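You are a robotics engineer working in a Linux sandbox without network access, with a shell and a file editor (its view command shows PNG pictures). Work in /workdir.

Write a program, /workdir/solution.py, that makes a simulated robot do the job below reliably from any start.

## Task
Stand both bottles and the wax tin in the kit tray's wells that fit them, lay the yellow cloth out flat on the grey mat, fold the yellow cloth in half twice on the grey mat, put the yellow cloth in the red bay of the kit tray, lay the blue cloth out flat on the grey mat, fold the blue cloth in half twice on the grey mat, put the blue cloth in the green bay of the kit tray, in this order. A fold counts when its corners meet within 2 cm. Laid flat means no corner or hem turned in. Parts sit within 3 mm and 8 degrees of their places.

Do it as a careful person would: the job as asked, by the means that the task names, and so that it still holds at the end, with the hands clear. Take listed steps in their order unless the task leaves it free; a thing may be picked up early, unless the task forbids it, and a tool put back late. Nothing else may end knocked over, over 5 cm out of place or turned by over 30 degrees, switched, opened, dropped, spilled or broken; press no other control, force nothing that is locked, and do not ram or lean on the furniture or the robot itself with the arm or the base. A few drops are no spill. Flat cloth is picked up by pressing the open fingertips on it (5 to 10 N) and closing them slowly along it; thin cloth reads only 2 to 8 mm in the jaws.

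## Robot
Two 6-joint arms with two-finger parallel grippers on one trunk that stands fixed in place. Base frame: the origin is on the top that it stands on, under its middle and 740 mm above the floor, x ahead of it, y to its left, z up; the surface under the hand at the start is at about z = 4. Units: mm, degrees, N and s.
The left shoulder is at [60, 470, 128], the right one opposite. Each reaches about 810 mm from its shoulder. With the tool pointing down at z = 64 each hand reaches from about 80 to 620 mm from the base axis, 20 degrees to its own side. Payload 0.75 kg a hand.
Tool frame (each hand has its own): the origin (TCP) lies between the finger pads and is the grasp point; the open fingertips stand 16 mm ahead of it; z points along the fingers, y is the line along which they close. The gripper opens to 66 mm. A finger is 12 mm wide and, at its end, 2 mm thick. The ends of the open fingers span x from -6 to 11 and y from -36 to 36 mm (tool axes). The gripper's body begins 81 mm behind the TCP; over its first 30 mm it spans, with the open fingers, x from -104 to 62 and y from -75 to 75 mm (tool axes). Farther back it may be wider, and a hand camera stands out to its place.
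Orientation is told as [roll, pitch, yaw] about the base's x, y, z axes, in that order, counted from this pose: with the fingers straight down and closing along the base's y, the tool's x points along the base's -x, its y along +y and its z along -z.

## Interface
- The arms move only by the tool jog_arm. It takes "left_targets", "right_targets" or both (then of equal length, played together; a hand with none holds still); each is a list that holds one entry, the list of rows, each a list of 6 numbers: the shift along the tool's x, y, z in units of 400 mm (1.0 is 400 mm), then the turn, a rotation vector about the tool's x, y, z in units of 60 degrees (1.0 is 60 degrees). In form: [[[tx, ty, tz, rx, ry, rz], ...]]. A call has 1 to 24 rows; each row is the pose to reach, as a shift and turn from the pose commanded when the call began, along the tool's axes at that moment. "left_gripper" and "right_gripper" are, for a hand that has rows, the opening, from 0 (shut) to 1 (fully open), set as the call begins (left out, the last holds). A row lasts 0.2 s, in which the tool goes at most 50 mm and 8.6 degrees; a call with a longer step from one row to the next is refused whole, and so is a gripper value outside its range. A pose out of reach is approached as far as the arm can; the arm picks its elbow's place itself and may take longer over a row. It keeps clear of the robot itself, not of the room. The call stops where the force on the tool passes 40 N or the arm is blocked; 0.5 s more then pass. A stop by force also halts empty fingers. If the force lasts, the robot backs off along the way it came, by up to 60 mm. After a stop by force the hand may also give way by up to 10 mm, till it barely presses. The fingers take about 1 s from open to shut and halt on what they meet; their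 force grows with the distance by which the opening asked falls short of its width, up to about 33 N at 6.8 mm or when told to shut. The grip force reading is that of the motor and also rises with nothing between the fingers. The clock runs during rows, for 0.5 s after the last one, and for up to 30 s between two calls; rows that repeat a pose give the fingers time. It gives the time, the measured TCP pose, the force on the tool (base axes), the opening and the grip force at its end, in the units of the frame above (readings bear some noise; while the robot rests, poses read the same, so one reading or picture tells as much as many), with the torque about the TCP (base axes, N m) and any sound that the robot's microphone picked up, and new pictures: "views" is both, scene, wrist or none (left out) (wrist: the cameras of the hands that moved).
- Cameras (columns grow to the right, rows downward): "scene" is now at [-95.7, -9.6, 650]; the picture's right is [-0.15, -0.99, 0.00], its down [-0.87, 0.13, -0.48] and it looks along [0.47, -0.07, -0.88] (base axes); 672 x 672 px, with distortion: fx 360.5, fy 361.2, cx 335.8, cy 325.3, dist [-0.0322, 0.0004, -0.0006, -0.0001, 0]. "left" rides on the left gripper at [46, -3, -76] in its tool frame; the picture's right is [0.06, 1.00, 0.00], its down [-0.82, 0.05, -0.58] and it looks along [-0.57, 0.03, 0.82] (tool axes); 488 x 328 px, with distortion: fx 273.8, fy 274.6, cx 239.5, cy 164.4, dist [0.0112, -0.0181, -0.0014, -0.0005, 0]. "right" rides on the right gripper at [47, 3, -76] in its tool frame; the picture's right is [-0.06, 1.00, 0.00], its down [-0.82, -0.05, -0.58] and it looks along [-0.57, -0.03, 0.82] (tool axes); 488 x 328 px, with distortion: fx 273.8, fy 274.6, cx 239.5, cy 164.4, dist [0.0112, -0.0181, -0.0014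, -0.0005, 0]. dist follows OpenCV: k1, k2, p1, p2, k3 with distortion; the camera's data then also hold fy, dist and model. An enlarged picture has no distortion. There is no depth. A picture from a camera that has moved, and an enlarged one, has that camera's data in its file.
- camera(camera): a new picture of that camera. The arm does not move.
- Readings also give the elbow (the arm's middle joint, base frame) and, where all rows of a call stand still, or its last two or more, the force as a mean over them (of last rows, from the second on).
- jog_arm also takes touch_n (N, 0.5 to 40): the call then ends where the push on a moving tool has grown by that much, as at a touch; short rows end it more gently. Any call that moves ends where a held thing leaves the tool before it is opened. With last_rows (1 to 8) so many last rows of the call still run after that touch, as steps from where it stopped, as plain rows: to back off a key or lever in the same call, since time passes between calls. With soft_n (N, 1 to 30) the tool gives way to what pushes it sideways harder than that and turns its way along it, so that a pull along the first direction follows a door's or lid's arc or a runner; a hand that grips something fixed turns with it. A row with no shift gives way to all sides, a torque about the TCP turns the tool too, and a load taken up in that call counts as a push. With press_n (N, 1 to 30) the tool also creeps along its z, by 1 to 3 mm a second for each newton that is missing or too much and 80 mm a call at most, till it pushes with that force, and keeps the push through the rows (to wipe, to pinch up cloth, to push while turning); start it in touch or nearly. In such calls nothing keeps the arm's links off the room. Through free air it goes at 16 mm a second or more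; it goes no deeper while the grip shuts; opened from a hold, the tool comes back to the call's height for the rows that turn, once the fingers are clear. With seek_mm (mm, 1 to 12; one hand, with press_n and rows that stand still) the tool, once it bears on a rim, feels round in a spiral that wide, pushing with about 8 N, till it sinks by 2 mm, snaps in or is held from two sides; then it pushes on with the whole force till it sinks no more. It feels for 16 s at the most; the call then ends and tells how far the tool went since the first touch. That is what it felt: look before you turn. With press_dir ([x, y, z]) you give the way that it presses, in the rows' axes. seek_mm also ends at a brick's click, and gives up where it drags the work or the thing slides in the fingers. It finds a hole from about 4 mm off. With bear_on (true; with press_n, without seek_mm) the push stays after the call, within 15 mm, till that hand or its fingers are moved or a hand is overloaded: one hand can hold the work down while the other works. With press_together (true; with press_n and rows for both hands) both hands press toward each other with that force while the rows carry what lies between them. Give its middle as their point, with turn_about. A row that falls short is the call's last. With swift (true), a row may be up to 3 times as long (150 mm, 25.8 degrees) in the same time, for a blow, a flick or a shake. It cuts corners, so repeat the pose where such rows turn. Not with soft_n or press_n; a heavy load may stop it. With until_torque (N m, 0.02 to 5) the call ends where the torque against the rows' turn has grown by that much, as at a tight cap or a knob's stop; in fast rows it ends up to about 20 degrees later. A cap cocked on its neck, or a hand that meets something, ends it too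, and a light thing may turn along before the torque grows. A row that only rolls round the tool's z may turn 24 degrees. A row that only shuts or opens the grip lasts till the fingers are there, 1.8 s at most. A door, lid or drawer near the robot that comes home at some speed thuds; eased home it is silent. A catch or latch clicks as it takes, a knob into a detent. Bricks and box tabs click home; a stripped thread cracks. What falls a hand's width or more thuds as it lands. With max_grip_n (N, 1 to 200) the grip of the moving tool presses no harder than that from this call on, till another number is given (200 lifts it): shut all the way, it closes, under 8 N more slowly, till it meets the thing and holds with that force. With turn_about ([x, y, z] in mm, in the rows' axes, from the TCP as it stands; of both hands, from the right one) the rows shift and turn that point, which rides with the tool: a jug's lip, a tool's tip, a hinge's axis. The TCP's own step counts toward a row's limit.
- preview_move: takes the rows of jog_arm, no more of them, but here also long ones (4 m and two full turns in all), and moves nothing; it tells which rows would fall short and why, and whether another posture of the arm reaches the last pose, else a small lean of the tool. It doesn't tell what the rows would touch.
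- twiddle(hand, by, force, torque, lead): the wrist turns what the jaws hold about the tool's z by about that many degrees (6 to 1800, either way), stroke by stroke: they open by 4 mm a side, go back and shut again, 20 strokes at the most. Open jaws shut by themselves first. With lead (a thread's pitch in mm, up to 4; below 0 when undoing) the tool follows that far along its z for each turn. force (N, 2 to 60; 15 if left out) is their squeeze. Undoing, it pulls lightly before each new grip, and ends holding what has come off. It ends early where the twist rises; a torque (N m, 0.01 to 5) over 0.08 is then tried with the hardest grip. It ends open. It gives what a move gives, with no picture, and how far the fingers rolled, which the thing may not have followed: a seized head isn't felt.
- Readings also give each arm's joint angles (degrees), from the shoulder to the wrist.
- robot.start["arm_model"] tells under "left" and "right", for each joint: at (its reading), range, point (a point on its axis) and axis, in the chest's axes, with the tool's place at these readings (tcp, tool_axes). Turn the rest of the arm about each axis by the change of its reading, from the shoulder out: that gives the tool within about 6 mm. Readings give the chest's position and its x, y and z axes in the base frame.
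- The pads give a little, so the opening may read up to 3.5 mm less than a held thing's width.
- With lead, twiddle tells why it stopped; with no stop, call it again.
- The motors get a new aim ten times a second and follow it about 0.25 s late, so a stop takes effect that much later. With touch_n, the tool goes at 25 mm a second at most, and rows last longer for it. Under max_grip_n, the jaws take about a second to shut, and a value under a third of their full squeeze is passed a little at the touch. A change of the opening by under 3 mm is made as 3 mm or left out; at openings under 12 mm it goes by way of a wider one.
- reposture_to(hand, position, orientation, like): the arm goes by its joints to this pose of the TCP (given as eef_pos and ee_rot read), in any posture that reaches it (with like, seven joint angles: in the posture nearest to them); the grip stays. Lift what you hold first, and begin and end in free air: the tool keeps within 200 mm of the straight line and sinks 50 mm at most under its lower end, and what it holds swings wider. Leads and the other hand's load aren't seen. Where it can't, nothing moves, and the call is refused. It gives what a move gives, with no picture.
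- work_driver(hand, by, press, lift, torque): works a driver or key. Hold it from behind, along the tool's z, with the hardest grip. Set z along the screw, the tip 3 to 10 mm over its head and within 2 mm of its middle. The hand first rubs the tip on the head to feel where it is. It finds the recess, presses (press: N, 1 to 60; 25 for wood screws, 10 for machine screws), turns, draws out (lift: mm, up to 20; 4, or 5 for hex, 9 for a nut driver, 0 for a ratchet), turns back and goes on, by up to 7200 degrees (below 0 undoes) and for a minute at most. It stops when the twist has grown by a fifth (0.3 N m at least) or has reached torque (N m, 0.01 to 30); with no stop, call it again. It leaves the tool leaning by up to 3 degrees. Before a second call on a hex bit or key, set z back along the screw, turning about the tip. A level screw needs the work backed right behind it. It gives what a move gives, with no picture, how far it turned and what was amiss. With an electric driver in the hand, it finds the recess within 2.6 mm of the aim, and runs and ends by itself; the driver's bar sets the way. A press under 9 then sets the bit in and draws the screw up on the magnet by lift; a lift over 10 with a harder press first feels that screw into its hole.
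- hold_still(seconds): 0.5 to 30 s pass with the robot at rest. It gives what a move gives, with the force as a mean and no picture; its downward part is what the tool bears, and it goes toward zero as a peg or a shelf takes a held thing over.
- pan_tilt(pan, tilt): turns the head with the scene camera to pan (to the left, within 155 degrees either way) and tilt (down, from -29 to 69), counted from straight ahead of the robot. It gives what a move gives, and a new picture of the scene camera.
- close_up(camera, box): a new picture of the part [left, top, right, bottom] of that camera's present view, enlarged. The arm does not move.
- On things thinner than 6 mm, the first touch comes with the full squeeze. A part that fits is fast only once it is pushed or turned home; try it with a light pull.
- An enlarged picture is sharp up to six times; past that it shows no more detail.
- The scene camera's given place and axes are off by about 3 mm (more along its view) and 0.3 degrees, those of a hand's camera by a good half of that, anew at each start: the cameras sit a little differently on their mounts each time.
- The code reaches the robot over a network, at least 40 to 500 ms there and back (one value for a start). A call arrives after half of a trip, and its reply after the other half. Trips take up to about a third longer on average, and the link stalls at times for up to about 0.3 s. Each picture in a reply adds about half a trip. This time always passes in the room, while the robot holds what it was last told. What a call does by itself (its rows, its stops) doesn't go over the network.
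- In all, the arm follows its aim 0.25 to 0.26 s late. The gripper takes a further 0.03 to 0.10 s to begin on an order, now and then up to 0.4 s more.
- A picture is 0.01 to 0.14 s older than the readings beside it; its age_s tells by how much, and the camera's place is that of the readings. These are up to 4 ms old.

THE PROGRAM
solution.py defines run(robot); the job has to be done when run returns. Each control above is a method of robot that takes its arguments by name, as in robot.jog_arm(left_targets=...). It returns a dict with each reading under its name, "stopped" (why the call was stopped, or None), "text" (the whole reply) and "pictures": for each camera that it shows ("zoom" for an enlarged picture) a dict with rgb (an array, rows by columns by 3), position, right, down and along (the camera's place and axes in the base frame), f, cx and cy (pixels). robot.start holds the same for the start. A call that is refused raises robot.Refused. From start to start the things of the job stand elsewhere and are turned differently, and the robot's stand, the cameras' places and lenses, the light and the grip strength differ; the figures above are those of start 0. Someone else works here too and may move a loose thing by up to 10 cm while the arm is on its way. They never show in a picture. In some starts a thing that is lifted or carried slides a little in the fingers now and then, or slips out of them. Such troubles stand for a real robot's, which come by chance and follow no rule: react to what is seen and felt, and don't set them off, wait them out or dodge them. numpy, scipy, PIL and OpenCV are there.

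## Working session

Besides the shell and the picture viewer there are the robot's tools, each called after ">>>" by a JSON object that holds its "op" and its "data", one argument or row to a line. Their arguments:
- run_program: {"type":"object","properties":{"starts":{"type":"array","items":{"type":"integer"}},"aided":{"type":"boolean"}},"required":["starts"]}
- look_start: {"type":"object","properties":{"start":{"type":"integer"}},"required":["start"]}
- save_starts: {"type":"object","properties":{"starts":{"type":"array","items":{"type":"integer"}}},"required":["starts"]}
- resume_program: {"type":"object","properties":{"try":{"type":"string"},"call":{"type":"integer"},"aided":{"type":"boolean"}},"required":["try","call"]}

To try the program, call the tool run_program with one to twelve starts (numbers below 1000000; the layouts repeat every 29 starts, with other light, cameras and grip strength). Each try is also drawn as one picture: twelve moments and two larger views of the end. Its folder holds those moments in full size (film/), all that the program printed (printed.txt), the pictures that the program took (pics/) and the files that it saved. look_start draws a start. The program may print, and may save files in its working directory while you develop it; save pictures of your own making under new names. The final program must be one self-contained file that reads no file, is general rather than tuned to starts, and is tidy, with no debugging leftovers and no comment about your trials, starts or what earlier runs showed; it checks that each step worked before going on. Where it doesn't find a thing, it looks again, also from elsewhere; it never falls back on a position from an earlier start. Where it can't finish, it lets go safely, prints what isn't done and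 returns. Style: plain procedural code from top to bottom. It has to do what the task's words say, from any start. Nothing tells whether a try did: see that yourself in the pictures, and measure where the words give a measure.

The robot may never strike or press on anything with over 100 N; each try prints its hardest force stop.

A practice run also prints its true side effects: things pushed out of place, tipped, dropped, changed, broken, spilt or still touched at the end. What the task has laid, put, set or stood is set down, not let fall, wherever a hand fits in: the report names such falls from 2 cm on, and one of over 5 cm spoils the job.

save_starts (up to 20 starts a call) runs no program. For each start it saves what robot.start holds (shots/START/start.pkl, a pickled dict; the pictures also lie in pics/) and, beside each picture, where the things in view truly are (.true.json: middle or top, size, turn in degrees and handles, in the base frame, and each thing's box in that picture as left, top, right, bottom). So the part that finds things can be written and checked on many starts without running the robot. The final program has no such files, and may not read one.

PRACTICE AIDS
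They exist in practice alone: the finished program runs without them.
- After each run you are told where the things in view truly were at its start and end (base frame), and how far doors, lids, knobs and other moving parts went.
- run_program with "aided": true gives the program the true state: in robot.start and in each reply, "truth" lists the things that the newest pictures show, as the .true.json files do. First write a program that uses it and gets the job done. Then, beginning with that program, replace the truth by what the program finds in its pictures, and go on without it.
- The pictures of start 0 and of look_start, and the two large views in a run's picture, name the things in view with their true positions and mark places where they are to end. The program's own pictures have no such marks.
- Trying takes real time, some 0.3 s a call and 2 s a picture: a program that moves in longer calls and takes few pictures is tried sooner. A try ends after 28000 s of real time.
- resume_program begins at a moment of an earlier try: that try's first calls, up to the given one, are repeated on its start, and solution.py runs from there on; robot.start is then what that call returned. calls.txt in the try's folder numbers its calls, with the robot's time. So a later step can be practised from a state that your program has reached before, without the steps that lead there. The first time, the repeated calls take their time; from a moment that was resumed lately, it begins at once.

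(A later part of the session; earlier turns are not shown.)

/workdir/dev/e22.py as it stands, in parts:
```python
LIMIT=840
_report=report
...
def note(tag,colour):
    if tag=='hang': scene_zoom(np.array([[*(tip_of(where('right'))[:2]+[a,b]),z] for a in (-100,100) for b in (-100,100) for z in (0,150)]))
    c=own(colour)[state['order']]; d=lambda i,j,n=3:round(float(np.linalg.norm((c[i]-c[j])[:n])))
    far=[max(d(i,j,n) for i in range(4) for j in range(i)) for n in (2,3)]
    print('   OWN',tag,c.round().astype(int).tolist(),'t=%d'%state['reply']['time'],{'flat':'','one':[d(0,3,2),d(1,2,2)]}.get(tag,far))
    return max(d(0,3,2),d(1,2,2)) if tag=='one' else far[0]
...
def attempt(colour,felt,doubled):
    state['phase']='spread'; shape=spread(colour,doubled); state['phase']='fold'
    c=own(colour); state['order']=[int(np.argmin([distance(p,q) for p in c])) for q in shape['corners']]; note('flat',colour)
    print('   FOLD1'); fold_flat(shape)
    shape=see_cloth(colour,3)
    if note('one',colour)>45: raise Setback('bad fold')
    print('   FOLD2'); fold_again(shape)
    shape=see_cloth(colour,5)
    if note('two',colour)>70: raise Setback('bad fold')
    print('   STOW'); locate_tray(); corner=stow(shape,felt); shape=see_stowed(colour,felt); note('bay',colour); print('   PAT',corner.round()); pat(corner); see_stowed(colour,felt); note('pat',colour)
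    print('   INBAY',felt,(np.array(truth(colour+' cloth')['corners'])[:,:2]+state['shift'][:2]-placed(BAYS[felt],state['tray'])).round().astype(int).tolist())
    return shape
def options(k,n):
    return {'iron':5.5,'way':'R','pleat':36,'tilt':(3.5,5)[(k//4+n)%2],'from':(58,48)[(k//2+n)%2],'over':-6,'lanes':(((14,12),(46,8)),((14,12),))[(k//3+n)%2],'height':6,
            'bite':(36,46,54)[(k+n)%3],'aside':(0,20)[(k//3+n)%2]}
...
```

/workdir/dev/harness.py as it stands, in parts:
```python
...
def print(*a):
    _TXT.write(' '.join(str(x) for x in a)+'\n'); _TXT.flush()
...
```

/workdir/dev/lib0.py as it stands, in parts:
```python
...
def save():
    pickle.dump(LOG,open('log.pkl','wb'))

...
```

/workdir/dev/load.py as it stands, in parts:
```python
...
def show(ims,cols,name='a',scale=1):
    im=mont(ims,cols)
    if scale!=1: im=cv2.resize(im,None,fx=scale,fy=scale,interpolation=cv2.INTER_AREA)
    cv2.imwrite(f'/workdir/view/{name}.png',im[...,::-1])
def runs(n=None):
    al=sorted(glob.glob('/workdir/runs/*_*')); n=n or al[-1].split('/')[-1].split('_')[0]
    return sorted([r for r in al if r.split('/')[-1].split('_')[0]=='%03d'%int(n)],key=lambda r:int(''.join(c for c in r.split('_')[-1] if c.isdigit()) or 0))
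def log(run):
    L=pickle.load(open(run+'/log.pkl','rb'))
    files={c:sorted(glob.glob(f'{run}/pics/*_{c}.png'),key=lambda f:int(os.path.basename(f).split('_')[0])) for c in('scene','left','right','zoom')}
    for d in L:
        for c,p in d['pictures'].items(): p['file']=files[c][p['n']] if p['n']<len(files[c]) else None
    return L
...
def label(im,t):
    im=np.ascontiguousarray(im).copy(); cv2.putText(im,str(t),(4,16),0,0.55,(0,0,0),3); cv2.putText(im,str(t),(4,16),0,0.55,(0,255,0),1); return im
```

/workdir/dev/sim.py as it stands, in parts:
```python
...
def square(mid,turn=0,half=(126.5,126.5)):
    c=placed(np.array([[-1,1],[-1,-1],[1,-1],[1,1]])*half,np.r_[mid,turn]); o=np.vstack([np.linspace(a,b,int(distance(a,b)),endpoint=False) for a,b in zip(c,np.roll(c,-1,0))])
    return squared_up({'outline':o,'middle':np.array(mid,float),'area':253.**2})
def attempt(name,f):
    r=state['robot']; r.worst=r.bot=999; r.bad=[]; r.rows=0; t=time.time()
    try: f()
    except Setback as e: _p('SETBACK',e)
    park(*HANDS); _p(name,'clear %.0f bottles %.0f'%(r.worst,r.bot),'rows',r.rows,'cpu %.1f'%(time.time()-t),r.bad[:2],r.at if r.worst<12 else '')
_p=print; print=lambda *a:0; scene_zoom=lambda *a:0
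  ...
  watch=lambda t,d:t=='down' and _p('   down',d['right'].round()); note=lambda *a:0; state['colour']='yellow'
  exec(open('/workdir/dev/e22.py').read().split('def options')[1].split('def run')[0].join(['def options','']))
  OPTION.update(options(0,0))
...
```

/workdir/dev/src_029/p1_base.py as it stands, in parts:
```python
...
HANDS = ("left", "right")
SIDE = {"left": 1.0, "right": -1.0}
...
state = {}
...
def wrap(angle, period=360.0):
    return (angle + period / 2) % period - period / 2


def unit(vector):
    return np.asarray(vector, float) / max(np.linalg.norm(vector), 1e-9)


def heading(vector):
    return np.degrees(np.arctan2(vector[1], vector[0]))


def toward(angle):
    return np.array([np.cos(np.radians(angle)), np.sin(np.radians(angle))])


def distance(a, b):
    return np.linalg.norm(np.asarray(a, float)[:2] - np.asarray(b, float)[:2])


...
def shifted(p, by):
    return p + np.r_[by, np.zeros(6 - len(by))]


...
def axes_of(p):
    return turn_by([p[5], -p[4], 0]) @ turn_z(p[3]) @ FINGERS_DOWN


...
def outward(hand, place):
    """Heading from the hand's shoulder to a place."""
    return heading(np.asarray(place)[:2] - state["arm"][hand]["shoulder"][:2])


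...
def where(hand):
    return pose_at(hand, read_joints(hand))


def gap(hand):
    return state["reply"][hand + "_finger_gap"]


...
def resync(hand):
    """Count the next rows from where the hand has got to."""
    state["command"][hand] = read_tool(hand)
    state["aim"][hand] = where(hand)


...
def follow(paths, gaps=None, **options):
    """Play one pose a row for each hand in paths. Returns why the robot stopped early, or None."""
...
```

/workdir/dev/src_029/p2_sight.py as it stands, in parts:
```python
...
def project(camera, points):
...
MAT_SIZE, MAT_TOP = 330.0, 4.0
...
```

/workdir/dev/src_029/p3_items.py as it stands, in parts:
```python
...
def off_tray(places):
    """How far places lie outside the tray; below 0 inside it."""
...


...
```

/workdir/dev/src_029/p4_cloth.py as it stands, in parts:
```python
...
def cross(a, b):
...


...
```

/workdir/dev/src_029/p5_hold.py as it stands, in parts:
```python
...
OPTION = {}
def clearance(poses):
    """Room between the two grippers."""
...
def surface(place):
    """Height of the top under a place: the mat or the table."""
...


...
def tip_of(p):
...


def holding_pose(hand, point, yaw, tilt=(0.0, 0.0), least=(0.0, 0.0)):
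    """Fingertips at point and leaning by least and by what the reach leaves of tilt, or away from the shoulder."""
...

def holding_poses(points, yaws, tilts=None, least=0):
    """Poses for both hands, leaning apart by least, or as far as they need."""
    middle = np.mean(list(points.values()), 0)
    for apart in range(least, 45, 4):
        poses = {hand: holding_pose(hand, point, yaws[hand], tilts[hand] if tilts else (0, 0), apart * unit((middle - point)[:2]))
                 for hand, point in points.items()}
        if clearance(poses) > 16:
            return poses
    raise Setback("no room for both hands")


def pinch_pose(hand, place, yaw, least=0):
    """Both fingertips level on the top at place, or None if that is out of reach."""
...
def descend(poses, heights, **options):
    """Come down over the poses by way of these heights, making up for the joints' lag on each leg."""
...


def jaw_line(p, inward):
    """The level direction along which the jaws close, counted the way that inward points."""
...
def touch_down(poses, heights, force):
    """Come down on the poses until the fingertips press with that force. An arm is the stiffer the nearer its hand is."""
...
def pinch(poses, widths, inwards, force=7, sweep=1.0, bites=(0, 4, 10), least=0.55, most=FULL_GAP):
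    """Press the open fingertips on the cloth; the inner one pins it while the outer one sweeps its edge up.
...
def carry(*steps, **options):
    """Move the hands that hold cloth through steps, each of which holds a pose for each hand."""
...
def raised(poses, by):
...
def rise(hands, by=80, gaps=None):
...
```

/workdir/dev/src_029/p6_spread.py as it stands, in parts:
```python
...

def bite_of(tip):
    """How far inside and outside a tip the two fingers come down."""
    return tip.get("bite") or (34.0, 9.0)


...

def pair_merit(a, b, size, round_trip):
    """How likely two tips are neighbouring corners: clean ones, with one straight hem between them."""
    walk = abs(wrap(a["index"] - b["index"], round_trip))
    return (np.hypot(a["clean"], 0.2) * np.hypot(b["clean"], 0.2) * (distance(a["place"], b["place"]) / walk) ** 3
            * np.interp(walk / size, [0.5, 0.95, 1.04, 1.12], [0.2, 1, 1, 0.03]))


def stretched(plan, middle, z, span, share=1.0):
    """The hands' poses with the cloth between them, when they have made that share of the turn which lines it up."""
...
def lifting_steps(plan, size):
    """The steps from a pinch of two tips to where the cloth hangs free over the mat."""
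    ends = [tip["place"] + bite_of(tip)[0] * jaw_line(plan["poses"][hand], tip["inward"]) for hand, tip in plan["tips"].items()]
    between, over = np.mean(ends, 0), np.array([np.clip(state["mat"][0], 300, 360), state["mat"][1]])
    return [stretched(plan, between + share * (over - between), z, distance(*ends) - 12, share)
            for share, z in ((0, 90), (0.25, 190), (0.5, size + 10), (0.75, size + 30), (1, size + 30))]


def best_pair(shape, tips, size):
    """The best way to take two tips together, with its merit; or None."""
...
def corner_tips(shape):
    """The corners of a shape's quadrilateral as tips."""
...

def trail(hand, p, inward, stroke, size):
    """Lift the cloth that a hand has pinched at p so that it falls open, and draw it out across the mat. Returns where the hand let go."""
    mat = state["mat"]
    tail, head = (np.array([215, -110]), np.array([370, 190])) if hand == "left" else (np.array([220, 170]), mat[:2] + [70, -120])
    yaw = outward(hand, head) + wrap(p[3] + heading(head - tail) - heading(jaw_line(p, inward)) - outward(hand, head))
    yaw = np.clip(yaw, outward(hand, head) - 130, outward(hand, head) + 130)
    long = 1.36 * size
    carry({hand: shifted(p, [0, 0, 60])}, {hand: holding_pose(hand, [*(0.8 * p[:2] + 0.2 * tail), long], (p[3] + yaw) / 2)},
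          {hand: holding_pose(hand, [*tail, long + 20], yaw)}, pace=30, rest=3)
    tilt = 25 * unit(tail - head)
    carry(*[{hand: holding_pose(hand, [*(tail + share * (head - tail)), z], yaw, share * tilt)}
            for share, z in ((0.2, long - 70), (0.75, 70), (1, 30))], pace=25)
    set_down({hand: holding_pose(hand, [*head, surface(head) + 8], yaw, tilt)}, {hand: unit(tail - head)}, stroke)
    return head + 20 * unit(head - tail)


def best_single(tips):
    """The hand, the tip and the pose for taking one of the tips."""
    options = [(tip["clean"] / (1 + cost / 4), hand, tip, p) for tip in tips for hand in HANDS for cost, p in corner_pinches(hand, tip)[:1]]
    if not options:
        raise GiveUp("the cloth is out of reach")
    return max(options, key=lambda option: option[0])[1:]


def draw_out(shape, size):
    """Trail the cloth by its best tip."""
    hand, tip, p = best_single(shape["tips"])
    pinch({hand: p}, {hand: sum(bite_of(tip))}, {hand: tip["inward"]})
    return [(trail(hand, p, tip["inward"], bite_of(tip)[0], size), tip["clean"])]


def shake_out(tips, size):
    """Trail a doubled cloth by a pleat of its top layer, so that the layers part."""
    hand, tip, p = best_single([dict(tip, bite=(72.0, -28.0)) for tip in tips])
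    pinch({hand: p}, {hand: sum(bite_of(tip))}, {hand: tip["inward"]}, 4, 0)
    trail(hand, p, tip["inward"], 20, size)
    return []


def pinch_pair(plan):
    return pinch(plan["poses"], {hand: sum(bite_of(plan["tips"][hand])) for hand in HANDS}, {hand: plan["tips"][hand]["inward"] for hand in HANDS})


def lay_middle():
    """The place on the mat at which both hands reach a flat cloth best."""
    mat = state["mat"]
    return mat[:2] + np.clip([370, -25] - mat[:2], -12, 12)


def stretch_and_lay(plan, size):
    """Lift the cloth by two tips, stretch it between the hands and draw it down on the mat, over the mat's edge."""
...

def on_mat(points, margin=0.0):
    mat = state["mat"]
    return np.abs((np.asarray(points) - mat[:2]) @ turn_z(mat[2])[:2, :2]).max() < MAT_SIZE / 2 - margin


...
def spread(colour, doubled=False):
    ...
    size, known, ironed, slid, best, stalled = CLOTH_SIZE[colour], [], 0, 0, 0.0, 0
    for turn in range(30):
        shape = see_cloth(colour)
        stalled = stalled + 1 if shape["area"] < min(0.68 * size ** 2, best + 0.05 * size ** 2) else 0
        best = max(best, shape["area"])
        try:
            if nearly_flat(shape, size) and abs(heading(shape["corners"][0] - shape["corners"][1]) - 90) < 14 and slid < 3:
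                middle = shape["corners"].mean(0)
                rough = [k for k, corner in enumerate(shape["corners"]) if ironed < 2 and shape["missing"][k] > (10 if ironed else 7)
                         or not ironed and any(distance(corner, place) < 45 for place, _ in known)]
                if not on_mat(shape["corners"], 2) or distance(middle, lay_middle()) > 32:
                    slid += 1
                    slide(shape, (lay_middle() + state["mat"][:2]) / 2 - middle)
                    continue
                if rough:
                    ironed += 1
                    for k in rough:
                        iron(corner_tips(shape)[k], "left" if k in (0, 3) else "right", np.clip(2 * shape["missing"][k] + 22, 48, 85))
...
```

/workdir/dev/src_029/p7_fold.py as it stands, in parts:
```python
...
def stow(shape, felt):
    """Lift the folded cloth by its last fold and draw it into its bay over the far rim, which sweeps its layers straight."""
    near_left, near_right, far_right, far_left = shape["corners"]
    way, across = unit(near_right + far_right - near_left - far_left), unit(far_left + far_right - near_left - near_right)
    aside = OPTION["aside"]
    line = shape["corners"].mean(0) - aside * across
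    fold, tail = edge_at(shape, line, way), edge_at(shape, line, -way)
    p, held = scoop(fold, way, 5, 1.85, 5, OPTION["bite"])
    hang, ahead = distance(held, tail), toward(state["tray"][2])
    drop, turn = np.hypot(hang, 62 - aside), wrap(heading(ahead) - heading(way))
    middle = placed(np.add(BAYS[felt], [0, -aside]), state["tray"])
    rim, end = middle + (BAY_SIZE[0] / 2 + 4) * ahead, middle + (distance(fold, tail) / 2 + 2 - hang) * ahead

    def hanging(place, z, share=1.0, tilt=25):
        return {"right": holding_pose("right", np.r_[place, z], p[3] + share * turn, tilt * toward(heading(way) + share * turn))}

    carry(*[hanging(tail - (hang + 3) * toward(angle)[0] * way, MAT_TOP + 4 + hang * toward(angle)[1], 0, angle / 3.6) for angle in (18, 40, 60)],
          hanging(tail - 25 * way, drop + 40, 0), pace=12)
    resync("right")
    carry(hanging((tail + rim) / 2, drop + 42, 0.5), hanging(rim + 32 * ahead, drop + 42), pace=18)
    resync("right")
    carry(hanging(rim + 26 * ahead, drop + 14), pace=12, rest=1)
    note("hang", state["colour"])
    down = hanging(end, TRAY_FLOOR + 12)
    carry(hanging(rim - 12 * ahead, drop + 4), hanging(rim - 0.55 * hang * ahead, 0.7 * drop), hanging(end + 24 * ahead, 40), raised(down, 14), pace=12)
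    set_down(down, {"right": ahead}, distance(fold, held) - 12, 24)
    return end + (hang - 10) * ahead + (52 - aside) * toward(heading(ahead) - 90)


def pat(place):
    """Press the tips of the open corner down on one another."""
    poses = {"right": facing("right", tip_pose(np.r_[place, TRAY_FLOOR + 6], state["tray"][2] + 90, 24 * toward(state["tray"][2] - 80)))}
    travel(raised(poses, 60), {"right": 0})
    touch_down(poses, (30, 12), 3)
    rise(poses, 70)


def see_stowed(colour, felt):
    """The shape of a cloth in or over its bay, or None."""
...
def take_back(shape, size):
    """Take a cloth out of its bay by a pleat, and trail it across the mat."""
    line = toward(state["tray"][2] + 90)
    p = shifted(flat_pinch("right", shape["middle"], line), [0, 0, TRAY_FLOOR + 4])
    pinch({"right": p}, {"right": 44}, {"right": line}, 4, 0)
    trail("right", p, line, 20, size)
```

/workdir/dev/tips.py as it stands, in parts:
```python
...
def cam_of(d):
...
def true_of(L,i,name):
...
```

```bash
cd /workdir; grep -l "hold_still" dev/e*.py dev/src_*/*.py; grep -n "press(\[.*\], [0-9][0-9]" dev/e*.py | head; ls notes* 2>/dev/null; cat dev/z.py | head -30; cat dev/sq.py
```

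```text
dev/e15.py
import sys; sys.path.insert(0,'/workdir/dev')
from load import *
# z.py run cam first cols scale [starts...]
n,cam,first,cols,scale=sys.argv[1],sys.argv[2],sys.argv[3],int(sys.argv[4]),float(sys.argv[5]); starts=sys.argv[6:]
a,b=(first.split(':')+[''])[:2]; a=int(a); b=int(b) if b else None
ims=[]
for r in runs(n):
    if starts and r.split('start')[-1] not in starts: continue
    L=log(r); 
    items=[(i,d,c) for i,d in enumerate(L) for c in d['pictures'] if c in cam.split(',')]
    for i,d,c in items[a:b]:
        im=pic(d,c)['rgb']; im=cv2.resize(im,None,fx=scale,fy=scale,interpolation=cv2.INTER_AREA)
        ims.append(label(im,f"s{r.split('start')[-1]} #{i} {(d['stack'] or [''])[min(1,len(d['stack'])-1)][:12]}"))
show(ims,cols); print(len(ims),ims[0].shape)
import sys; sys.path.insert(0,'/workdir/dev')
from tips import *
# sq.py run cols size start:first:last ... : the see_cloth zooms in a row, labelled with what came before
n,cols,S=sys.argv[1],int(sys.argv[2]),int(sys.argv[3]); ims=[]
for a in sys.argv[4:]:
    s,lo,hi=a.split(':'); r=[r for r in runs(n) if r.split('start')[-1]==s][0]; L=log(r); k=0; what=''
    for i,d in enumerate(L):
        for x in ('iron','slide','stretch_and_lay','hang_and_trail','fold_flat','fold_again','stow'):
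            if x in d['stack']: what=x[:7]
        if 'zoom' in d['pictures'] and ('see_cloth' in d['stack'] or 'see_stowed' in d['stack'][-2:]):
            if int(lo)<=k<=int(hi):
                cam,st=cam_of(d); state.update(st); t=true_of(L,i,st.get('colour','yellow')+' cloth')
                im=draw(cam,None,t,st.get('shift',np.zeros(3)),5.5); im=label(cv2.resize(im,(S,S),interpolation=cv2.INTER_AREA),f'{s}:{k} #{i} {what}')
                if t:
                    for c in np.array(t['own_corners'])+st['shift']:
                        p=np.clip(project(cam,c[None])[0]*S/cam['rgb'].shape[1::-1]+[3,12],[0,28],S-20).astype(int); cv2.putText(im,'%d'%(c[2]-5),tuple(p),0,.45,(255,255,255),1)
                ims.append(im)
            k+=1; what=''
show(ims,cols)
```

```bash
cd /workdir; cat dev/e15.py; cat > dev/cz.py <<'E'
import sys; sys.path.insert(0,'/workdir/dev')
from tips import *
# cz.py run size start:first:last : crops of the four corners in each see_cloth zoom
n,S=sys.argv[1],int(sys.argv[2]); ims=[]
for a in sys.argv[3:]:
    s,lo,hi=a.split(':'); r=[r for r in runs(n) if r.split('start')[-1]==s][0]; L=log(r); k=0
    for i,d in enumerate(L):
        if 'zoom' in d['pictures'] and 'see_cloth' in d['stack']:
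            cam,st=cam_of(d); state.update(st); t=true_of(L,i,st['colour']+' cloth')
            if t['lies_open']>0.85:
              if int(lo)<=k<=int(hi):
                c=np.array(t['own_corners'])+st['shift']; c=c[np.argsort([(heading(p[:2]-c.mean(0)[:2])-90)%360 for p in c])]
                for p in c:
                    m=project(cam,np.r_[p[:2]+12*unit(c.mean(0)-p)[:2],6]); h=np.linalg.norm(project(cam,p+[0,34,0])-project(cam,p))
                    M=np.array([[S/2/h,0,S/2-m[0]*S/2/h],[0,S/2/h,S/2-m[1]*S/2/h]]); im=cv2.warpAffine(cam['rgb'],M,(S,S),flags=cv2.INTER_CUBIC)
                    cv2.circle(im,tuple((M@[*project(cam,p),1]).astype(int)),2,(255,0,0),-1); ims.append(label(im,f'{s}:{k} z{p[2]-5:.0f}'))
              k+=1
show(ims,12)
E
python3 dev/cz.py 29 120 1:6:14 2:0:11
```

```text
def see_stowed(colour,felt):
    park(*HANDS); locate_tray(); b=placed(BAYS[felt],state['tray'])
    scene_zoom(square_of(np.r_[b,0],BAY_SIZE,5)); t=truth(colour+' cloth')
    print('   STOWED',gaps_of(colour),own(colour)[:,2],t['lies_open'],(np.array(t['corners'])[:,:2]+state['shift'][:2]-b).round().tolist(),t['top_z'])
def dump(colour,felt):
    shape=see_cloth(colour); p=flat_pinch('right',shape['middle'],[0,1]) if distance(shape['middle'],(60,-470))<620 else None
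    if p is None: return
    pinch({'right':p},{'right':60},{'right':np.zeros(2)},12); b=placed(BAYS[felt],state['tray'])
    carry({'right':holding_pose('right',np.r_[p[:2],270],p[3])},{'right':holding_pose('right',np.r_[b,270],p[3])},{'right':holding_pose('right',np.r_[b,60],p[3])}); let_go()
def press_ear(colour,hand,c,inward,seconds):
    p=flat_pinch(hand,c[:2]+2*inward,inward); travel({hand:shifted(p,np.r_[26*inward,70])},{hand:0})
    descend({hand:shifted(p,np.r_[22*inward,0])},(30,14)); resync(hand); move({hand:shifted(p,np.r_[0*inward,10])},pace=8)
    touch_down({hand:p},(),4); state['robot'].hold_still(seconds=seconds); rise([hand],60)
def do_cloth(colour,felt,k):
    size=CLOTH_SIZE[colour]; state['colour']=colour; locate_tray()
    shape,way=spread(colour,9)
    if not nearly_flat(shape,size): raise GiveUp('not flat')
    print('   FOLD1',way); fold_across(shape,way)
    shape=see_cloth(colour,3); c=own(colour); i=c[:,2].argmax()
    if c[i,2]>15 and OPTION['ear']:
        print('   EAR',c[i]); press_ear(colour,'left' if c[i,1]>shape['middle'][1] else 'right',c[i],unit(np.sign(shape['middle']-c[i,:2])),OPTION['ear']); shape=see_cloth(colour,3); print('   EAR after',own(colour)[i])
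    print('   FOLD2'); fold_middle(shape)
    shape=see_cloth(colour,5)
    if shape['area']>.36*size**2: raise GiveUp('not folded')
    print('   STOW'); locate_tray(); stow(shape,felt); see_stowed(colour,felt)
def run(robot):
    setup(robot); k=which(robot)
    for n,(colour,felt) in enumerate((('yellow',RED),('blue',GREEN))):
        width,force=((30,7),(30,13),(44,9))[(k+n)%3]
        OPTION.update(depth=(21,27)[(k+n)%2],hands=(1,1,2)[(k//3+2*n)%3],width=width,force=force,bite=(24,34)[k//2%2],iron=('hover','pin')[(k//6+n)%2],ear=(15,0,1,0)[(k//2+n)%4])
        print('   CASE',k,colour,' '.join(f'{a}={b}' for a,b in OPTION.items()))
        try: do_cloth(colour,felt,k)
        except (GiveUp,Setback,robot.Refused) as e:
            print('   GIVEUP',e); let_go()
            try:
                if not n: dump(colour,felt)
            except (GiveUp,Setback,robot.Refused) as e: let_go()
```

View /workdir/view/a.png

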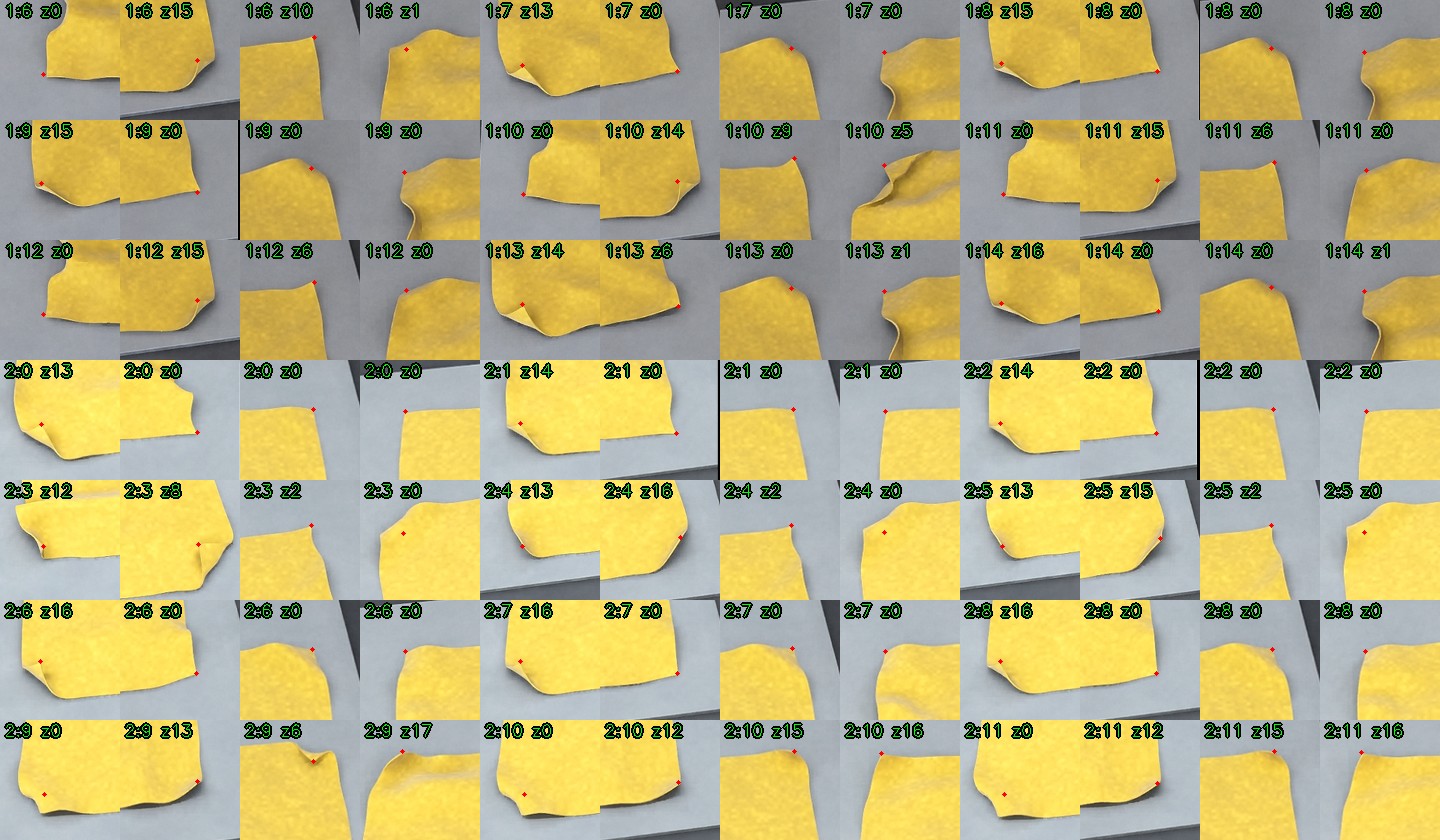

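```bash
cd /workdir; cat > dev/tc.py <<'E'
import sys,re; sys.path.insert(0,'/workdir/dev')
from tips import *
rows=[]
for n in sys.argv[1:]:
  for r in sorted(runs(n),key=lambda s:int(s.split('start')[-1])):
    L=log(r); J=[i for i,d in enumerate(L) if d['what']=='jog_arm' and 'stretch_and_lay' in d['stack']]
    groups=np.split(J,np.flatnonzero(np.diff(J)>1)+1) if J else []
    def at(i):
        state.update(pickle.loads(L[i]['state'])); state['reply']=L[i]
        return np.array(true_of(L,i,state['colour']+' cloth')['own_corners'])+state['shift']
    for g in groups:
        f=lambda name:[i for i in g if name in L[i]['stack']]
        if not f('pull_taut') or not f('set_down'): continue
        for h in HANDS:
            c=at(f('pull_taut')[-1]); p=where(h); k=np.linalg.norm(c-tip_of(p),axis=1).argmin(); hang=(c[k]-tip_of(p))@axes_of(p); gp=gap(h)
            c=at(f('wait_for_jaws')[-1]); p=where(h); pin=(c[k]-tip_of(p))@axes_of(p)
            c0=at(g[0]); z0=c0[k,2]-surface(c0[k])
            d=[i for i in f('set_down') if 'descend' in L[i]['stack']][-1]; c=at(d); p=where(h); dn=(c[k]-tip_of(p))@axes_of(p)
            c=at(g[-1]); z1=c[k,2]-5
            nxt=[i for i in range(g[-1]+1,len(L)) if L[i]['what']=='jog_arm']; e=g[-1]
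            for i in nxt:
                if 'iron' in L[i]['stack']: e=i
                elif not any(x in L[i]['stack'] for x in('see_cloth','slide')): break
            z2=at(e)[k,2]-5 if e!=g[-1] else np.nan
            rows.append([z0,gp,-pin[2],abs(pin[0]),-hang[2],abs(hang[0]),abs(hang[1]),-dn[2],z1,z2,np.linalg.norm(hang)])
R=np.array(rows); np.save('/tmp/tc.npy',R); np.set_printoptions(suppress=True,linewidth=150)
print('z0 gap pinUp pinX hangUp hangX hangY downUp z1 z2 n')
R=R[R[:,-1]<60]
for col,edges in((4,[-40,-10,0,6,12,18,24,30,60]),(0,[-5,2,5,10,15,60]),(1,[0,1.3,1.55,1.8,2.3,20])):
  print('by',col)
  for a,b in zip(edges,edges[1:]):
    S=R[(R[:,col]>=a)&(R[:,col]<b)]
    if len(S): print((a,b),np.nanmean(S[:,:-1],0).round(1),len(S),'z2>10: %.2f'%np.mean(S[~np.isnan(S[:,9]),9]>10))
E
python3 dev/tc.py 28 29 2>&1 | tail -30
```

```text
/workdir/dev/tc.py:33: RuntimeWarning: Mean of empty slice
  if len(S): print((a,b),np.nanmean(S[:,:-1],0).round(1),len(S),'z2>10: %.2f'%np.mean(S[~np.isnan(S[:,9]),9]>10))
numpy/_core/fromnumeric.py:3860: RuntimeWarning: Mean of empty slice.
  return _methods._mean(a, axis=axis, dtype=dtype,
numpy/_core/_methods.py:144: RuntimeWarning: invalid value encountered in scalar divide
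  ret = ret.dtype.type(ret / rcount)
z0 gap pinUp pinX hangUp hangX hangY downUp z1 z2 n
by 4
(-40, -10) [  2.2   2.1   0.4  18.  -24.5  14.4  11.3 -13.    6.   13. ] 9 z2>10: 0.67
(-10, 0) [ 2.5  1.8 -0.6  8.1 -2.3  6.3  5.1 -1.8 11.8 13.2] 52 z2>10: 0.76
(0, 6) [ 2.9  1.7  2.3  4.   2.3  4.1  0.9  2.4 11.  11.2] 55 z2>10: 0.58
(6, 12) [7.9 1.7 9.5 6.2 9.2 7.5 2.7 9.4 7.  6.2] 36 z2>10: 0.24
(12, 18) [ 9.7  1.6 14.9  6.1 15.3  6.3  1.  15.6  3.6  0.7] 27 z2>10: 0.00
(18, 24) [12.   1.7 19.6  7.3 20.3  6.   2.  20.5  1.8  1.2] 30 z2>10: 0.00
(24, 30) [20.7  1.7 26.2  9.1 27.1 10.   3.5 27.2  4.3  0. ] 3 z2>10: 0.00
(30, 60) [27.   1.5 28.4 15.5 30.2 19.2  4.4 31.8  0.   nan] 1 z2>10: nan
by 0
(-5, 2) [ 1.   1.8  1.8  6.  -0.4  5.7  2.4  0.6 12.  12.3] 99 z2>10: 0.67
(2, 5) [3.  1.7 6.5 7.3 5.3 7.5 4.3 5.3 7.7 7.2] 23 z2>10: 0.31
(5, 10) [ 6.9  1.7 10.4  7.6  8.3  5.1  3.4 10.   4.7  2.1] 38 z2>10: 0.05
(10, 15) [11.7  1.8 13.6  8.  11.1  8.1  1.8 12.7  4.   3.2] 24 z2>10: 0.12
(15, 60) [19.5  1.8 16.7  9.2 15.9  9.5  4.  16.8  1.9  0.1] 31 z2>10: 0.00
by 1
(0, 1.3) [ 1.   0.4 -2.9  0.8 -1.2  1.5  4.4 -1.7 12.   8. ] 1 z2>10: 0.00
(1.3, 1.55) [6.3 1.4 8.2 6.1 8.8 6.5 1.8 9.1 6.7 6.1] 49 z2>10: 0.32
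(1.55, 1.8) [5.3 1.7 7.5 5.4 6.8 5.  2.3 7.3 8.3 8.7] 80 z2>10: 0.47
(1.8, 2.3) [6.9 1.9 7.2 9.4 2.6 8.2 4.4 4.8 8.  8.9] 78 z2>10: 0.41
(2.3, 20) [ 6.3  3.3  0.3  8.3 -2.9  8.9  1.2 -1.6  9.9 15. ] 7 z2>10: 1.00
```

```bash
cd /workdir; cat dev/ed.py; cat > /tmp/ed1.py <<'E'
import sys; sys.path.insert(0,'/workdir/dev')
s=open('/workdir/src/p6_spread.py').read()
def rep(a,b):
    global s
    assert s.count(a)==1,(a,s.count(a)); s=s.replace(a,b)
def cut(a,b,new):
    global s
    i=s.index(a); j=s.index(b,i); s=s[:i]+new+s[j:]
cut('def bite_of','def pair_merit','''def depth_of(tip):
    """How far inside a tip the fingers come down."""
    return tip.get("depth", OPTION["depth"])


def corner_pinches(hand, tip):
    """The ways in which a hand can pleat a tip along its middle line, as (cost, pose), best first."""
    place = tip["place"] + tip["inward"] * depth_of(tip)
    ways = []
    for skew in (0, 15, -15, 30, -30):
        for yaw in heading(tip["inward"]) + skew + np.array([0, 180]):
            for least in (0, 8, 16, 24):
                p = pinch_pose(hand, place, yaw, least)
                if p is not None and off_tray(place + np.outer([-1, 1], toward(yaw + 90)) * OPTION["width"] / 2).min() > 14:
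                    ways.append((abs(skew) / 20 + np.linalg.norm(p[4:]) / 30 + abs(p[3] - outward(hand, place)) / 200, p))
    return sorted(ways, key=lambda way: way[0])


def pinch_tips(poses, force=8):
    pinch(poses, dict.fromkeys(poses, OPTION["width"]), {hand: toward(p[3] + 90) for hand, p in poses.items()}, force, 0, most=14)


def unpleat(poses, outwards):
    """Set the held tips down at the poses, and smooth their pleats out with the opening fingers."""
    if OPTION["free"] == "press":
        touch_down(poses, (8,), 3)
        follow({hand: [shifted(state["aim"][hand], OPTION["width"] / 2 * share * outwards[hand]) for share in (0.2, 0.6, 1, 1)] for hand in poses},
               dict.fromkeys(poses, OPTION["width"] + 4), press_n=3)
    else:
        descend(raised(poses, 5), (6, 0))
        follow({hand: [shifted(state["aim"][hand], OPTION["width"] / 2 * share * outwards[hand]) for share in (0.7, 1, 1, 1)] for hand in poses},
               dict.fromkeys(poses, OPTION["width"] + 10))
    rise(poses, 70)


def pair_pinch(tips, middle):
    """The cost, the poses at which the hands pinch their tips together, and the yaws at which they lay them; or None."""
    across = tips["left"]["place"] - tips["right"]["place"]
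    turn, way = wrap(90 - heading(across)), -np.sign(cross(middle - tips["right"]["place"], across))
    ways = {hand: [] for hand in HANDS}
    for hand in HANDS:
        for cost, p in corner_pinches(hand, tips[hand]):
            yaw = p[3] + turn + wrap(heading([-way, -SIDE[hand]]) - heading(tips[hand]["inward"]) - turn)
            twist = abs(yaw - outward(hand, state["mat"][:2] + [90 * way, 100 * SIDE[hand]]))
            if twist < 135:
                ways[hand].append((cost + twist / 400, p, yaw))
    for left, right in sorted(((a, b) for a in ways["left"] for b in ways["right"]), key=lambda pair: pair[0][0] ** 2 + pair[1][0] ** 2)[:300]:
        poses = {"left": left[1], "right": right[1]}
        if clearance(poses) > 14:
            return {"cost": left[0] + right[0], "tips": tips, "turn": turn, "way": way,
                    "poses": poses, "yaws": {"left": left[2], "right": right[2]}}
    return None


''')
rep('''ends = [tip["place"] + bite_of(tip)[0] * jaw_line(plan["poses"][hand], tip["inward"]) for hand, tip in plan["tips"].items()]''','''ends = [tip["place"] + depth_of(tip) * tip["inward"] for tip in plan["tips"].values()]''')
rep('z, distance(*ends) - 12, share)','z, min(distance(*ends) - 12, size - 72), share)')
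cut('def trail','def best_single','''def trail(hand, p, inward, size):
    """Lift the cloth that a hand has pinched at p so that it falls open, and draw it out across the mat. Returns where the hand let go."""
    mat = state["mat"]
    tail, head = (np.array([215, -110]), np.array([370, 190])) if hand == "left" else (np.array([220, 170]), mat[:2] + [70, -120])
    yaw = outward(hand, head) + wrap(p[3] + heading(tail - head) - heading(inward) - outward(hand, head))
    yaw = np.clip(yaw, outward(hand, head) - 130, outward(hand, head) + 130)
    long = 1.36 * size
    carry({hand: shifted(p, [0, 0, 60])}, {hand: holding_pose(hand, [*(0.8 * p[:2] + 0.2 * tail), long], (p[3] + yaw) / 2)},
          {hand: holding_pose(hand, [*tail, long + 20], yaw)}, pace=30, rest=3)
    carry(*[{hand: holding_pose(hand, [*(tail + share * (head - tail)), z], yaw)} for share, z in ((0.2, long - 70), (0.75, 70), (1, 25))], pace=25)
    unpleat({hand: holding_pose(hand, [*head, surface(head)], yaw)}, {hand: unit(head - tail)})
    return head + 40 * unit(head - tail)


''')
cut('def draw_out','def lay_middle','''def draw_out(shape, size):
    """Trail the cloth by its best tip."""
    hand, tip, p = best_single(shape["tips"])
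    pinch_tips({hand: p})
    return [(trail(hand, p, tip["inward"], size), tip["clean"])]


def shake_out(tips, size):
    """Trail a doubled cloth by a pleat of its top layer, so that the layers part."""
    hand, tip, p = best_single([dict(tip, depth=50) for tip in tips])
    pinch_tips({hand: p}, 4)
    trail(hand, p, tip["inward"], size)
    return []


''')
cut('    pinch_pair(plan)','def on_mat','''    pinch_tips(plan["poses"])
    carry(*plan["lift"], pace=30)
    taut = pull_taut() - 4
    span, middle, way = min(taut, size - 30), lay_middle(), plan["way"]
    start = np.array([max(state["mat"][0] - way * (MAT_SIZE / 2 + 55), 135 if span > 170 else 220), middle[1]])
    end = middle + [way * (size / 2 - 36), 0]
    print("   SPAN", round(taut), "way", way, [gap(hand) for hand in HANDS])
    carry(stretched(plan, start - [way * 15, 0], size + 30, span), pace=25, rest=3)
    places = {hand: end + [0, SIDE[hand] * span / 2] for hand in HANDS}
    outwards = {hand: unit([way, SIDE[hand]]) for hand in HANDS}
    downs = holding_poses({hand: np.r_[places[hand], MAT_TOP] for hand in HANDS}, plan["yaws"])
    carry(*[stretched(plan, start + [way * far, 0], size - drop, span) for far, drop in ((0, 10), (50, 45), (110, 95))],
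          stretched(plan, end - [way * 70, 0], 65, span), raised(downs, 22), pace=20)
    unpleat(downs, outwards)
    return [(places[hand] + 40 * outwards[hand], plan["tips"][hand]["clean"] * (1 if size - 100 < taut < size - 20 else 0.4)) for hand in HANDS]


''')
rep('''if ironed < 2 and shape["missing"][k] > (10 if ironed else 7)
                         or not ironed and any(distance(corner, place) < 45 for place, _ in known)]''','''if ironed < 2 and shape["missing"][k] > (10 if ironed else 7)]''')
open('/workdir/src/p6_spread.py','w').write(s)
s=open('/workdir/src/p7_fold.py').read()
cut('def pat(','def see_stowed','')
rep('''    return end + (hang - 10) * ahead + (52 - aside) * toward(heading(ahead) - 90)\n''','')
rep('trail("right", p, line, 20, size)','trail("right", p, line, size)')
open('/workdir/src/p7_fold.py','w').write(s)
s=open('/workdir/dev/e22.py').read()
rep('LIMIT=840','LIMIT=620')
rep("corner=stow(shape,felt)","stow(shape,felt)")
rep("; print('   PAT',corner.round()); pat(corner); see_stowed(colour,felt); note('pat',colour)","")
cut("    return {'iron'","def run","""    d,w=((22,34),(28,44),(20,44))[(k+n)%3]
    return {'iron':5.5,'way':'R','pleat':36,'tilt':3.5,'from':(58,48)[(k//2+n)%2],'over':-6,'lanes':((14,12),),'height':6,
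            'bite':46,'aside':20,'depth':d,'width':w,'free':('press','hover')[(k//3+n)%2]}
""")
open('/workdir/dev/e23.py','w').write(s)
E
python3 /tmp/ed1.py; dev/build.sh dev/keys.py dev/resume.py dev/common.py dev/log1.py dev/e23.py
cat > dev/sim2.py <<'E'
import sys; sys.path.insert(0,'/workdir/dev')
exec(open('/workdir/dev/sim.py').read().split("if __name__")[0])
for h in HANDS: resync(h)
exec(open('/workdir/dev/e23.py').read().split('def options')[1].split('def run')[0].join(['def options','']))
OPTION.update(options(0,0)); state['colour']='yellow'; m=lay_middle(); _p(state['mat'])
pull_taut=lambda:192
_u=unpleat
def unpleat(p,o): _p('    downs',[x.round().tolist() for x in p.values()]); _u(p,o)
for turn in (3,25):
  sh=square(m,turn); T=corner_tips(sh)
  for a,b in ((0,1),(3,2)):
    pl=best_pair(sh,[T[a],T[b]],253.); _p(turn,a,b,pl and (round(pl['merit'],2),pl['way'],[p[3:].round().tolist() for p in pl['poses'].values()]))
    if pl: attempt('lay',lambda:stretch_and_lay(pl,253.))
sh['tips']=T
for k in range(4): attempt('draw',lambda:draw_out(dict(sh,tips=T[k:k+1]),253.))
E
python3 dev/sim2.py 8; python3 dev/sim2.py 5 | grep -v downs
```

```text
def sub(f,a,b):
    f='/workdir/'+f; s=open(f).read(); assert s.count(a)==1,(f,a,s.count(a)); open(f,'w').write(s.replace(a,b))
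def between(f,a,b,new):
    f='/workdir/'+f; s=open(f).read(); i=s.index(a); j=s.index(b,i) if b else len(s); open(f,'w').write(s[:i]+new+s[j:])
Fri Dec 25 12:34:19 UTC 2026
undefined: set()
[394.11 -12.27  -0.02]
3 0 1 (np.float64(0.93), np.float64(-1.0), [[-42.0, 0.0, 0.0], [48.0, 5.0, 6.0]])
    downs [[292.0, 73.0, 20.0, -45.0, 0.0, -12.0], [292.0, -122.0, 20.0, 45.0, 0.0, 12.0]]
lay clear 21 bottles 145 rows 109 cpu 0.4 [] 
3 3 2 (np.float64(0.8), np.float64(1.0), [[48.0, 0.0, 0.0], [-42.0, 0.0, 0.0]])
    downs [[473.0, 73.0, 20.0, 45.0, 0.0, -12.0], [473.0, -122.0, 20.0, -45.0, 0.0, 12.0]]
lay clear 20 bottles 140 rows 110 cpu 0.4 [] 
25 0 1 (np.float64(0.89), np.float64(-1.0), [[-20.0, 0.0, 0.0], [70.0, 3.0, 8.0]])
    downs [[292.0, 73.0, 20.0, -45.0, 0.0, -12.0], [292.0, -122.0, 20.0, 45.0, 0.0, 12.0]]
lay clear 21 bottles 136 rows 112 cpu 0.5 [] 
25 3 2 (np.float64(0.73), np.float64(1.0), [[-110.0, 0.0, 0.0], [-20.0, 19.0, -7.0]])
    downs [[473.0, 71.0, 20.0, -135.0, 0.0, -4.0], [473.0, -119.0, 20.0, -45.0, 0.0, 4.0]]
lay clear 17 bottles 161 rows 119 cpu 0.4 [] 
    downs [[370.0, 190.0, 16.0, -117.0, 0.0, 0.0]]
draw clear 228 bottles 209 rows 110 cpu 0.3 [] 
    downs [[464.0, -132.0, 20.0, 129.0, 0.0, 0.0]]
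draw clear 175 bottles 148 rows 110 cpu 0.4 [] 
    downs [[464.0, -132.0, 20.0, -51.0, 0.0, 0.0]]
draw clear 177 bottles 145 rows 110 cpu 0.5 [] 
    downs [[370.0, 190.0, 16.0, -117.0, 0.0, 0.0]]
draw clear 228 bottles 209 rows 110 cpu 0.5 [] 
[389.19 -10.23  -0.13]
3 0 1 (np.float64(0.94), np.float64(-1.0), [[-42.0, 0.0, 0.0], [48.0, 5.0, 6.0]])
lay clear 21 bottles 145 rows 109 cpu 0.4 [] 
3 3 2 (np.float64(0.79), np.float64(1.0), [[48.0, 0.0, 0.0], [-42.0, 0.0, 0.0]])
lay clear 20 bottles 140 rows 110 cpu 0.4 [] 
25 0 1 (np.float64(0.89), np.float64(-1.0), [[-20.0, 0.0, 0.0], [70.0, 3.0, 8.0]])
lay clear 21 bottles 136 rows 112 cpu 0.5 [] 
25 3 2 (np.float64(0.65), np.float64(1.0), [[70.0, -3.0, -8.0], [-20.0, 23.0, -8.0]])
lay clear 24 bottles 140 rows 112 cpu 0.4 [] 
draw clear 230 bottles 205 rows 110 cpu 0.3 [] 
draw clear 175 bottles 148 rows 110 cpu 0.4 [] 
draw clear 177 bottles 145 rows 110 cpu 0.4 [] 
draw clear 230 bottles 205 rows 110 cpu 0.4 [] 
```

```bash
cd /workdir; python3 - <<'E'
import sys; sys.path.insert(0,'/workdir/dev'); from ed import sub, between
sub('src/p5_hold.py','''def holding_poses(points, yaws, tilts=None, least=0):
    """Poses for both hands, leaning apart by least, or as far as they need."""
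    middle = np.mean(list(points.values()), 0)
    for apart in range(least, 45, 4):''','''def holding_poses(points, yaws, tilts=None, middle=None):
    """Poses for both hands, which lean away from the middle as far as they need."""
    middle = np.mean(list(points.values()), 0) if middle is None else middle
    for apart in range(0, 45, 4):''')
sub('src/p5_hold.py','apart * unit((middle - point)[:2]))','apart * unit(middle[:2] - point[:2]))')
sub('src/p6_spread.py','for hand in HANDS}, plan["yaws"])\n    carry(*[stretched','for hand in HANDS}, plan["yaws"], middle=middle)\n    carry(*[stretched')
E
dev/build.sh dev/keys.py dev/resume.py dev/common.py dev/log1.py dev/e23.py; python3 dev/sim2.py 8 | head -9;python3 dev/sim2.py 10 | head -9; cp -r src dev/src_030
```

```text
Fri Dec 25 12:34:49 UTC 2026
undefined: set()
[394.11 -12.27  -0.02]
3 0 1 (np.float64(0.93), np.float64(-1.0), [[-42.0, 0.0, 0.0], [48.0, 5.0, 6.0]])
    downs [[289.0, 73.0, 19.0, -45.0, 11.0, -12.0], [289.0, -121.0, 19.0, 45.0, 11.0, 12.0]]
lay clear 21 bottles 148 rows 111 cpu 0.5 [] 
3 3 2 (np.float64(0.8), np.float64(1.0), [[48.0, 0.0, 0.0], [-42.0, 0.0, 0.0]])
    downs [[475.0, 72.0, 20.0, 45.0, -8.0, -9.0], [475.0, -121.0, 20.0, -45.0, -8.0, 9.0]]
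lay clear 17 bottles 154 rows 111 cpu 0.4 [] 
25 0 1 (np.float64(0.89), np.float64(-1.0), [[-20.0, 0.0, 0.0], [70.0, 3.0, 8.0]])
    downs [[289.0, 73.0, 19.0, -45.0, 11.0, -12.0], [289.0, -121.0, 19.0, 45.0, 11.0, 12.0]]
[341.11 -59.08  -0.09]
3 0 1 (np.float64(0.93), np.float64(-1.0), [[-42.0, 0.0, 0.0], [48.0, 5.0, 6.0]])
    downs [[260.0, 50.0, 19.0, -45.0, 11.0, -12.0], [260.0, -144.0, 19.0, 45.0, 11.0, 12.0]]
lay clear 19 bottles 170 rows 109 cpu 0.4 [] 
3 3 2 (np.float64(0.8), np.float64(1.0), [[-132.0, 0.0, 0.0], [-42.0, 0.0, 0.0]])
    downs [[444.0, 48.0, 20.0, -135.0, -3.0, -3.0], [444.0, -142.0, 20.0, -45.0, -3.0, 3.0]]
lay clear 19 bottles 177 rows 124 cpu 0.5 [] 
25 0 1 (np.float64(0.88), np.float64(-1.0), [[-20.0, 0.0, 0.0], [70.0, 3.0, 8.0]])
    downs [[260.0, 50.0, 19.0, -45.0, 11.0, -12.0], [260.0, -144.0, 19.0, 45.0, 11.0, 12.0]]
```

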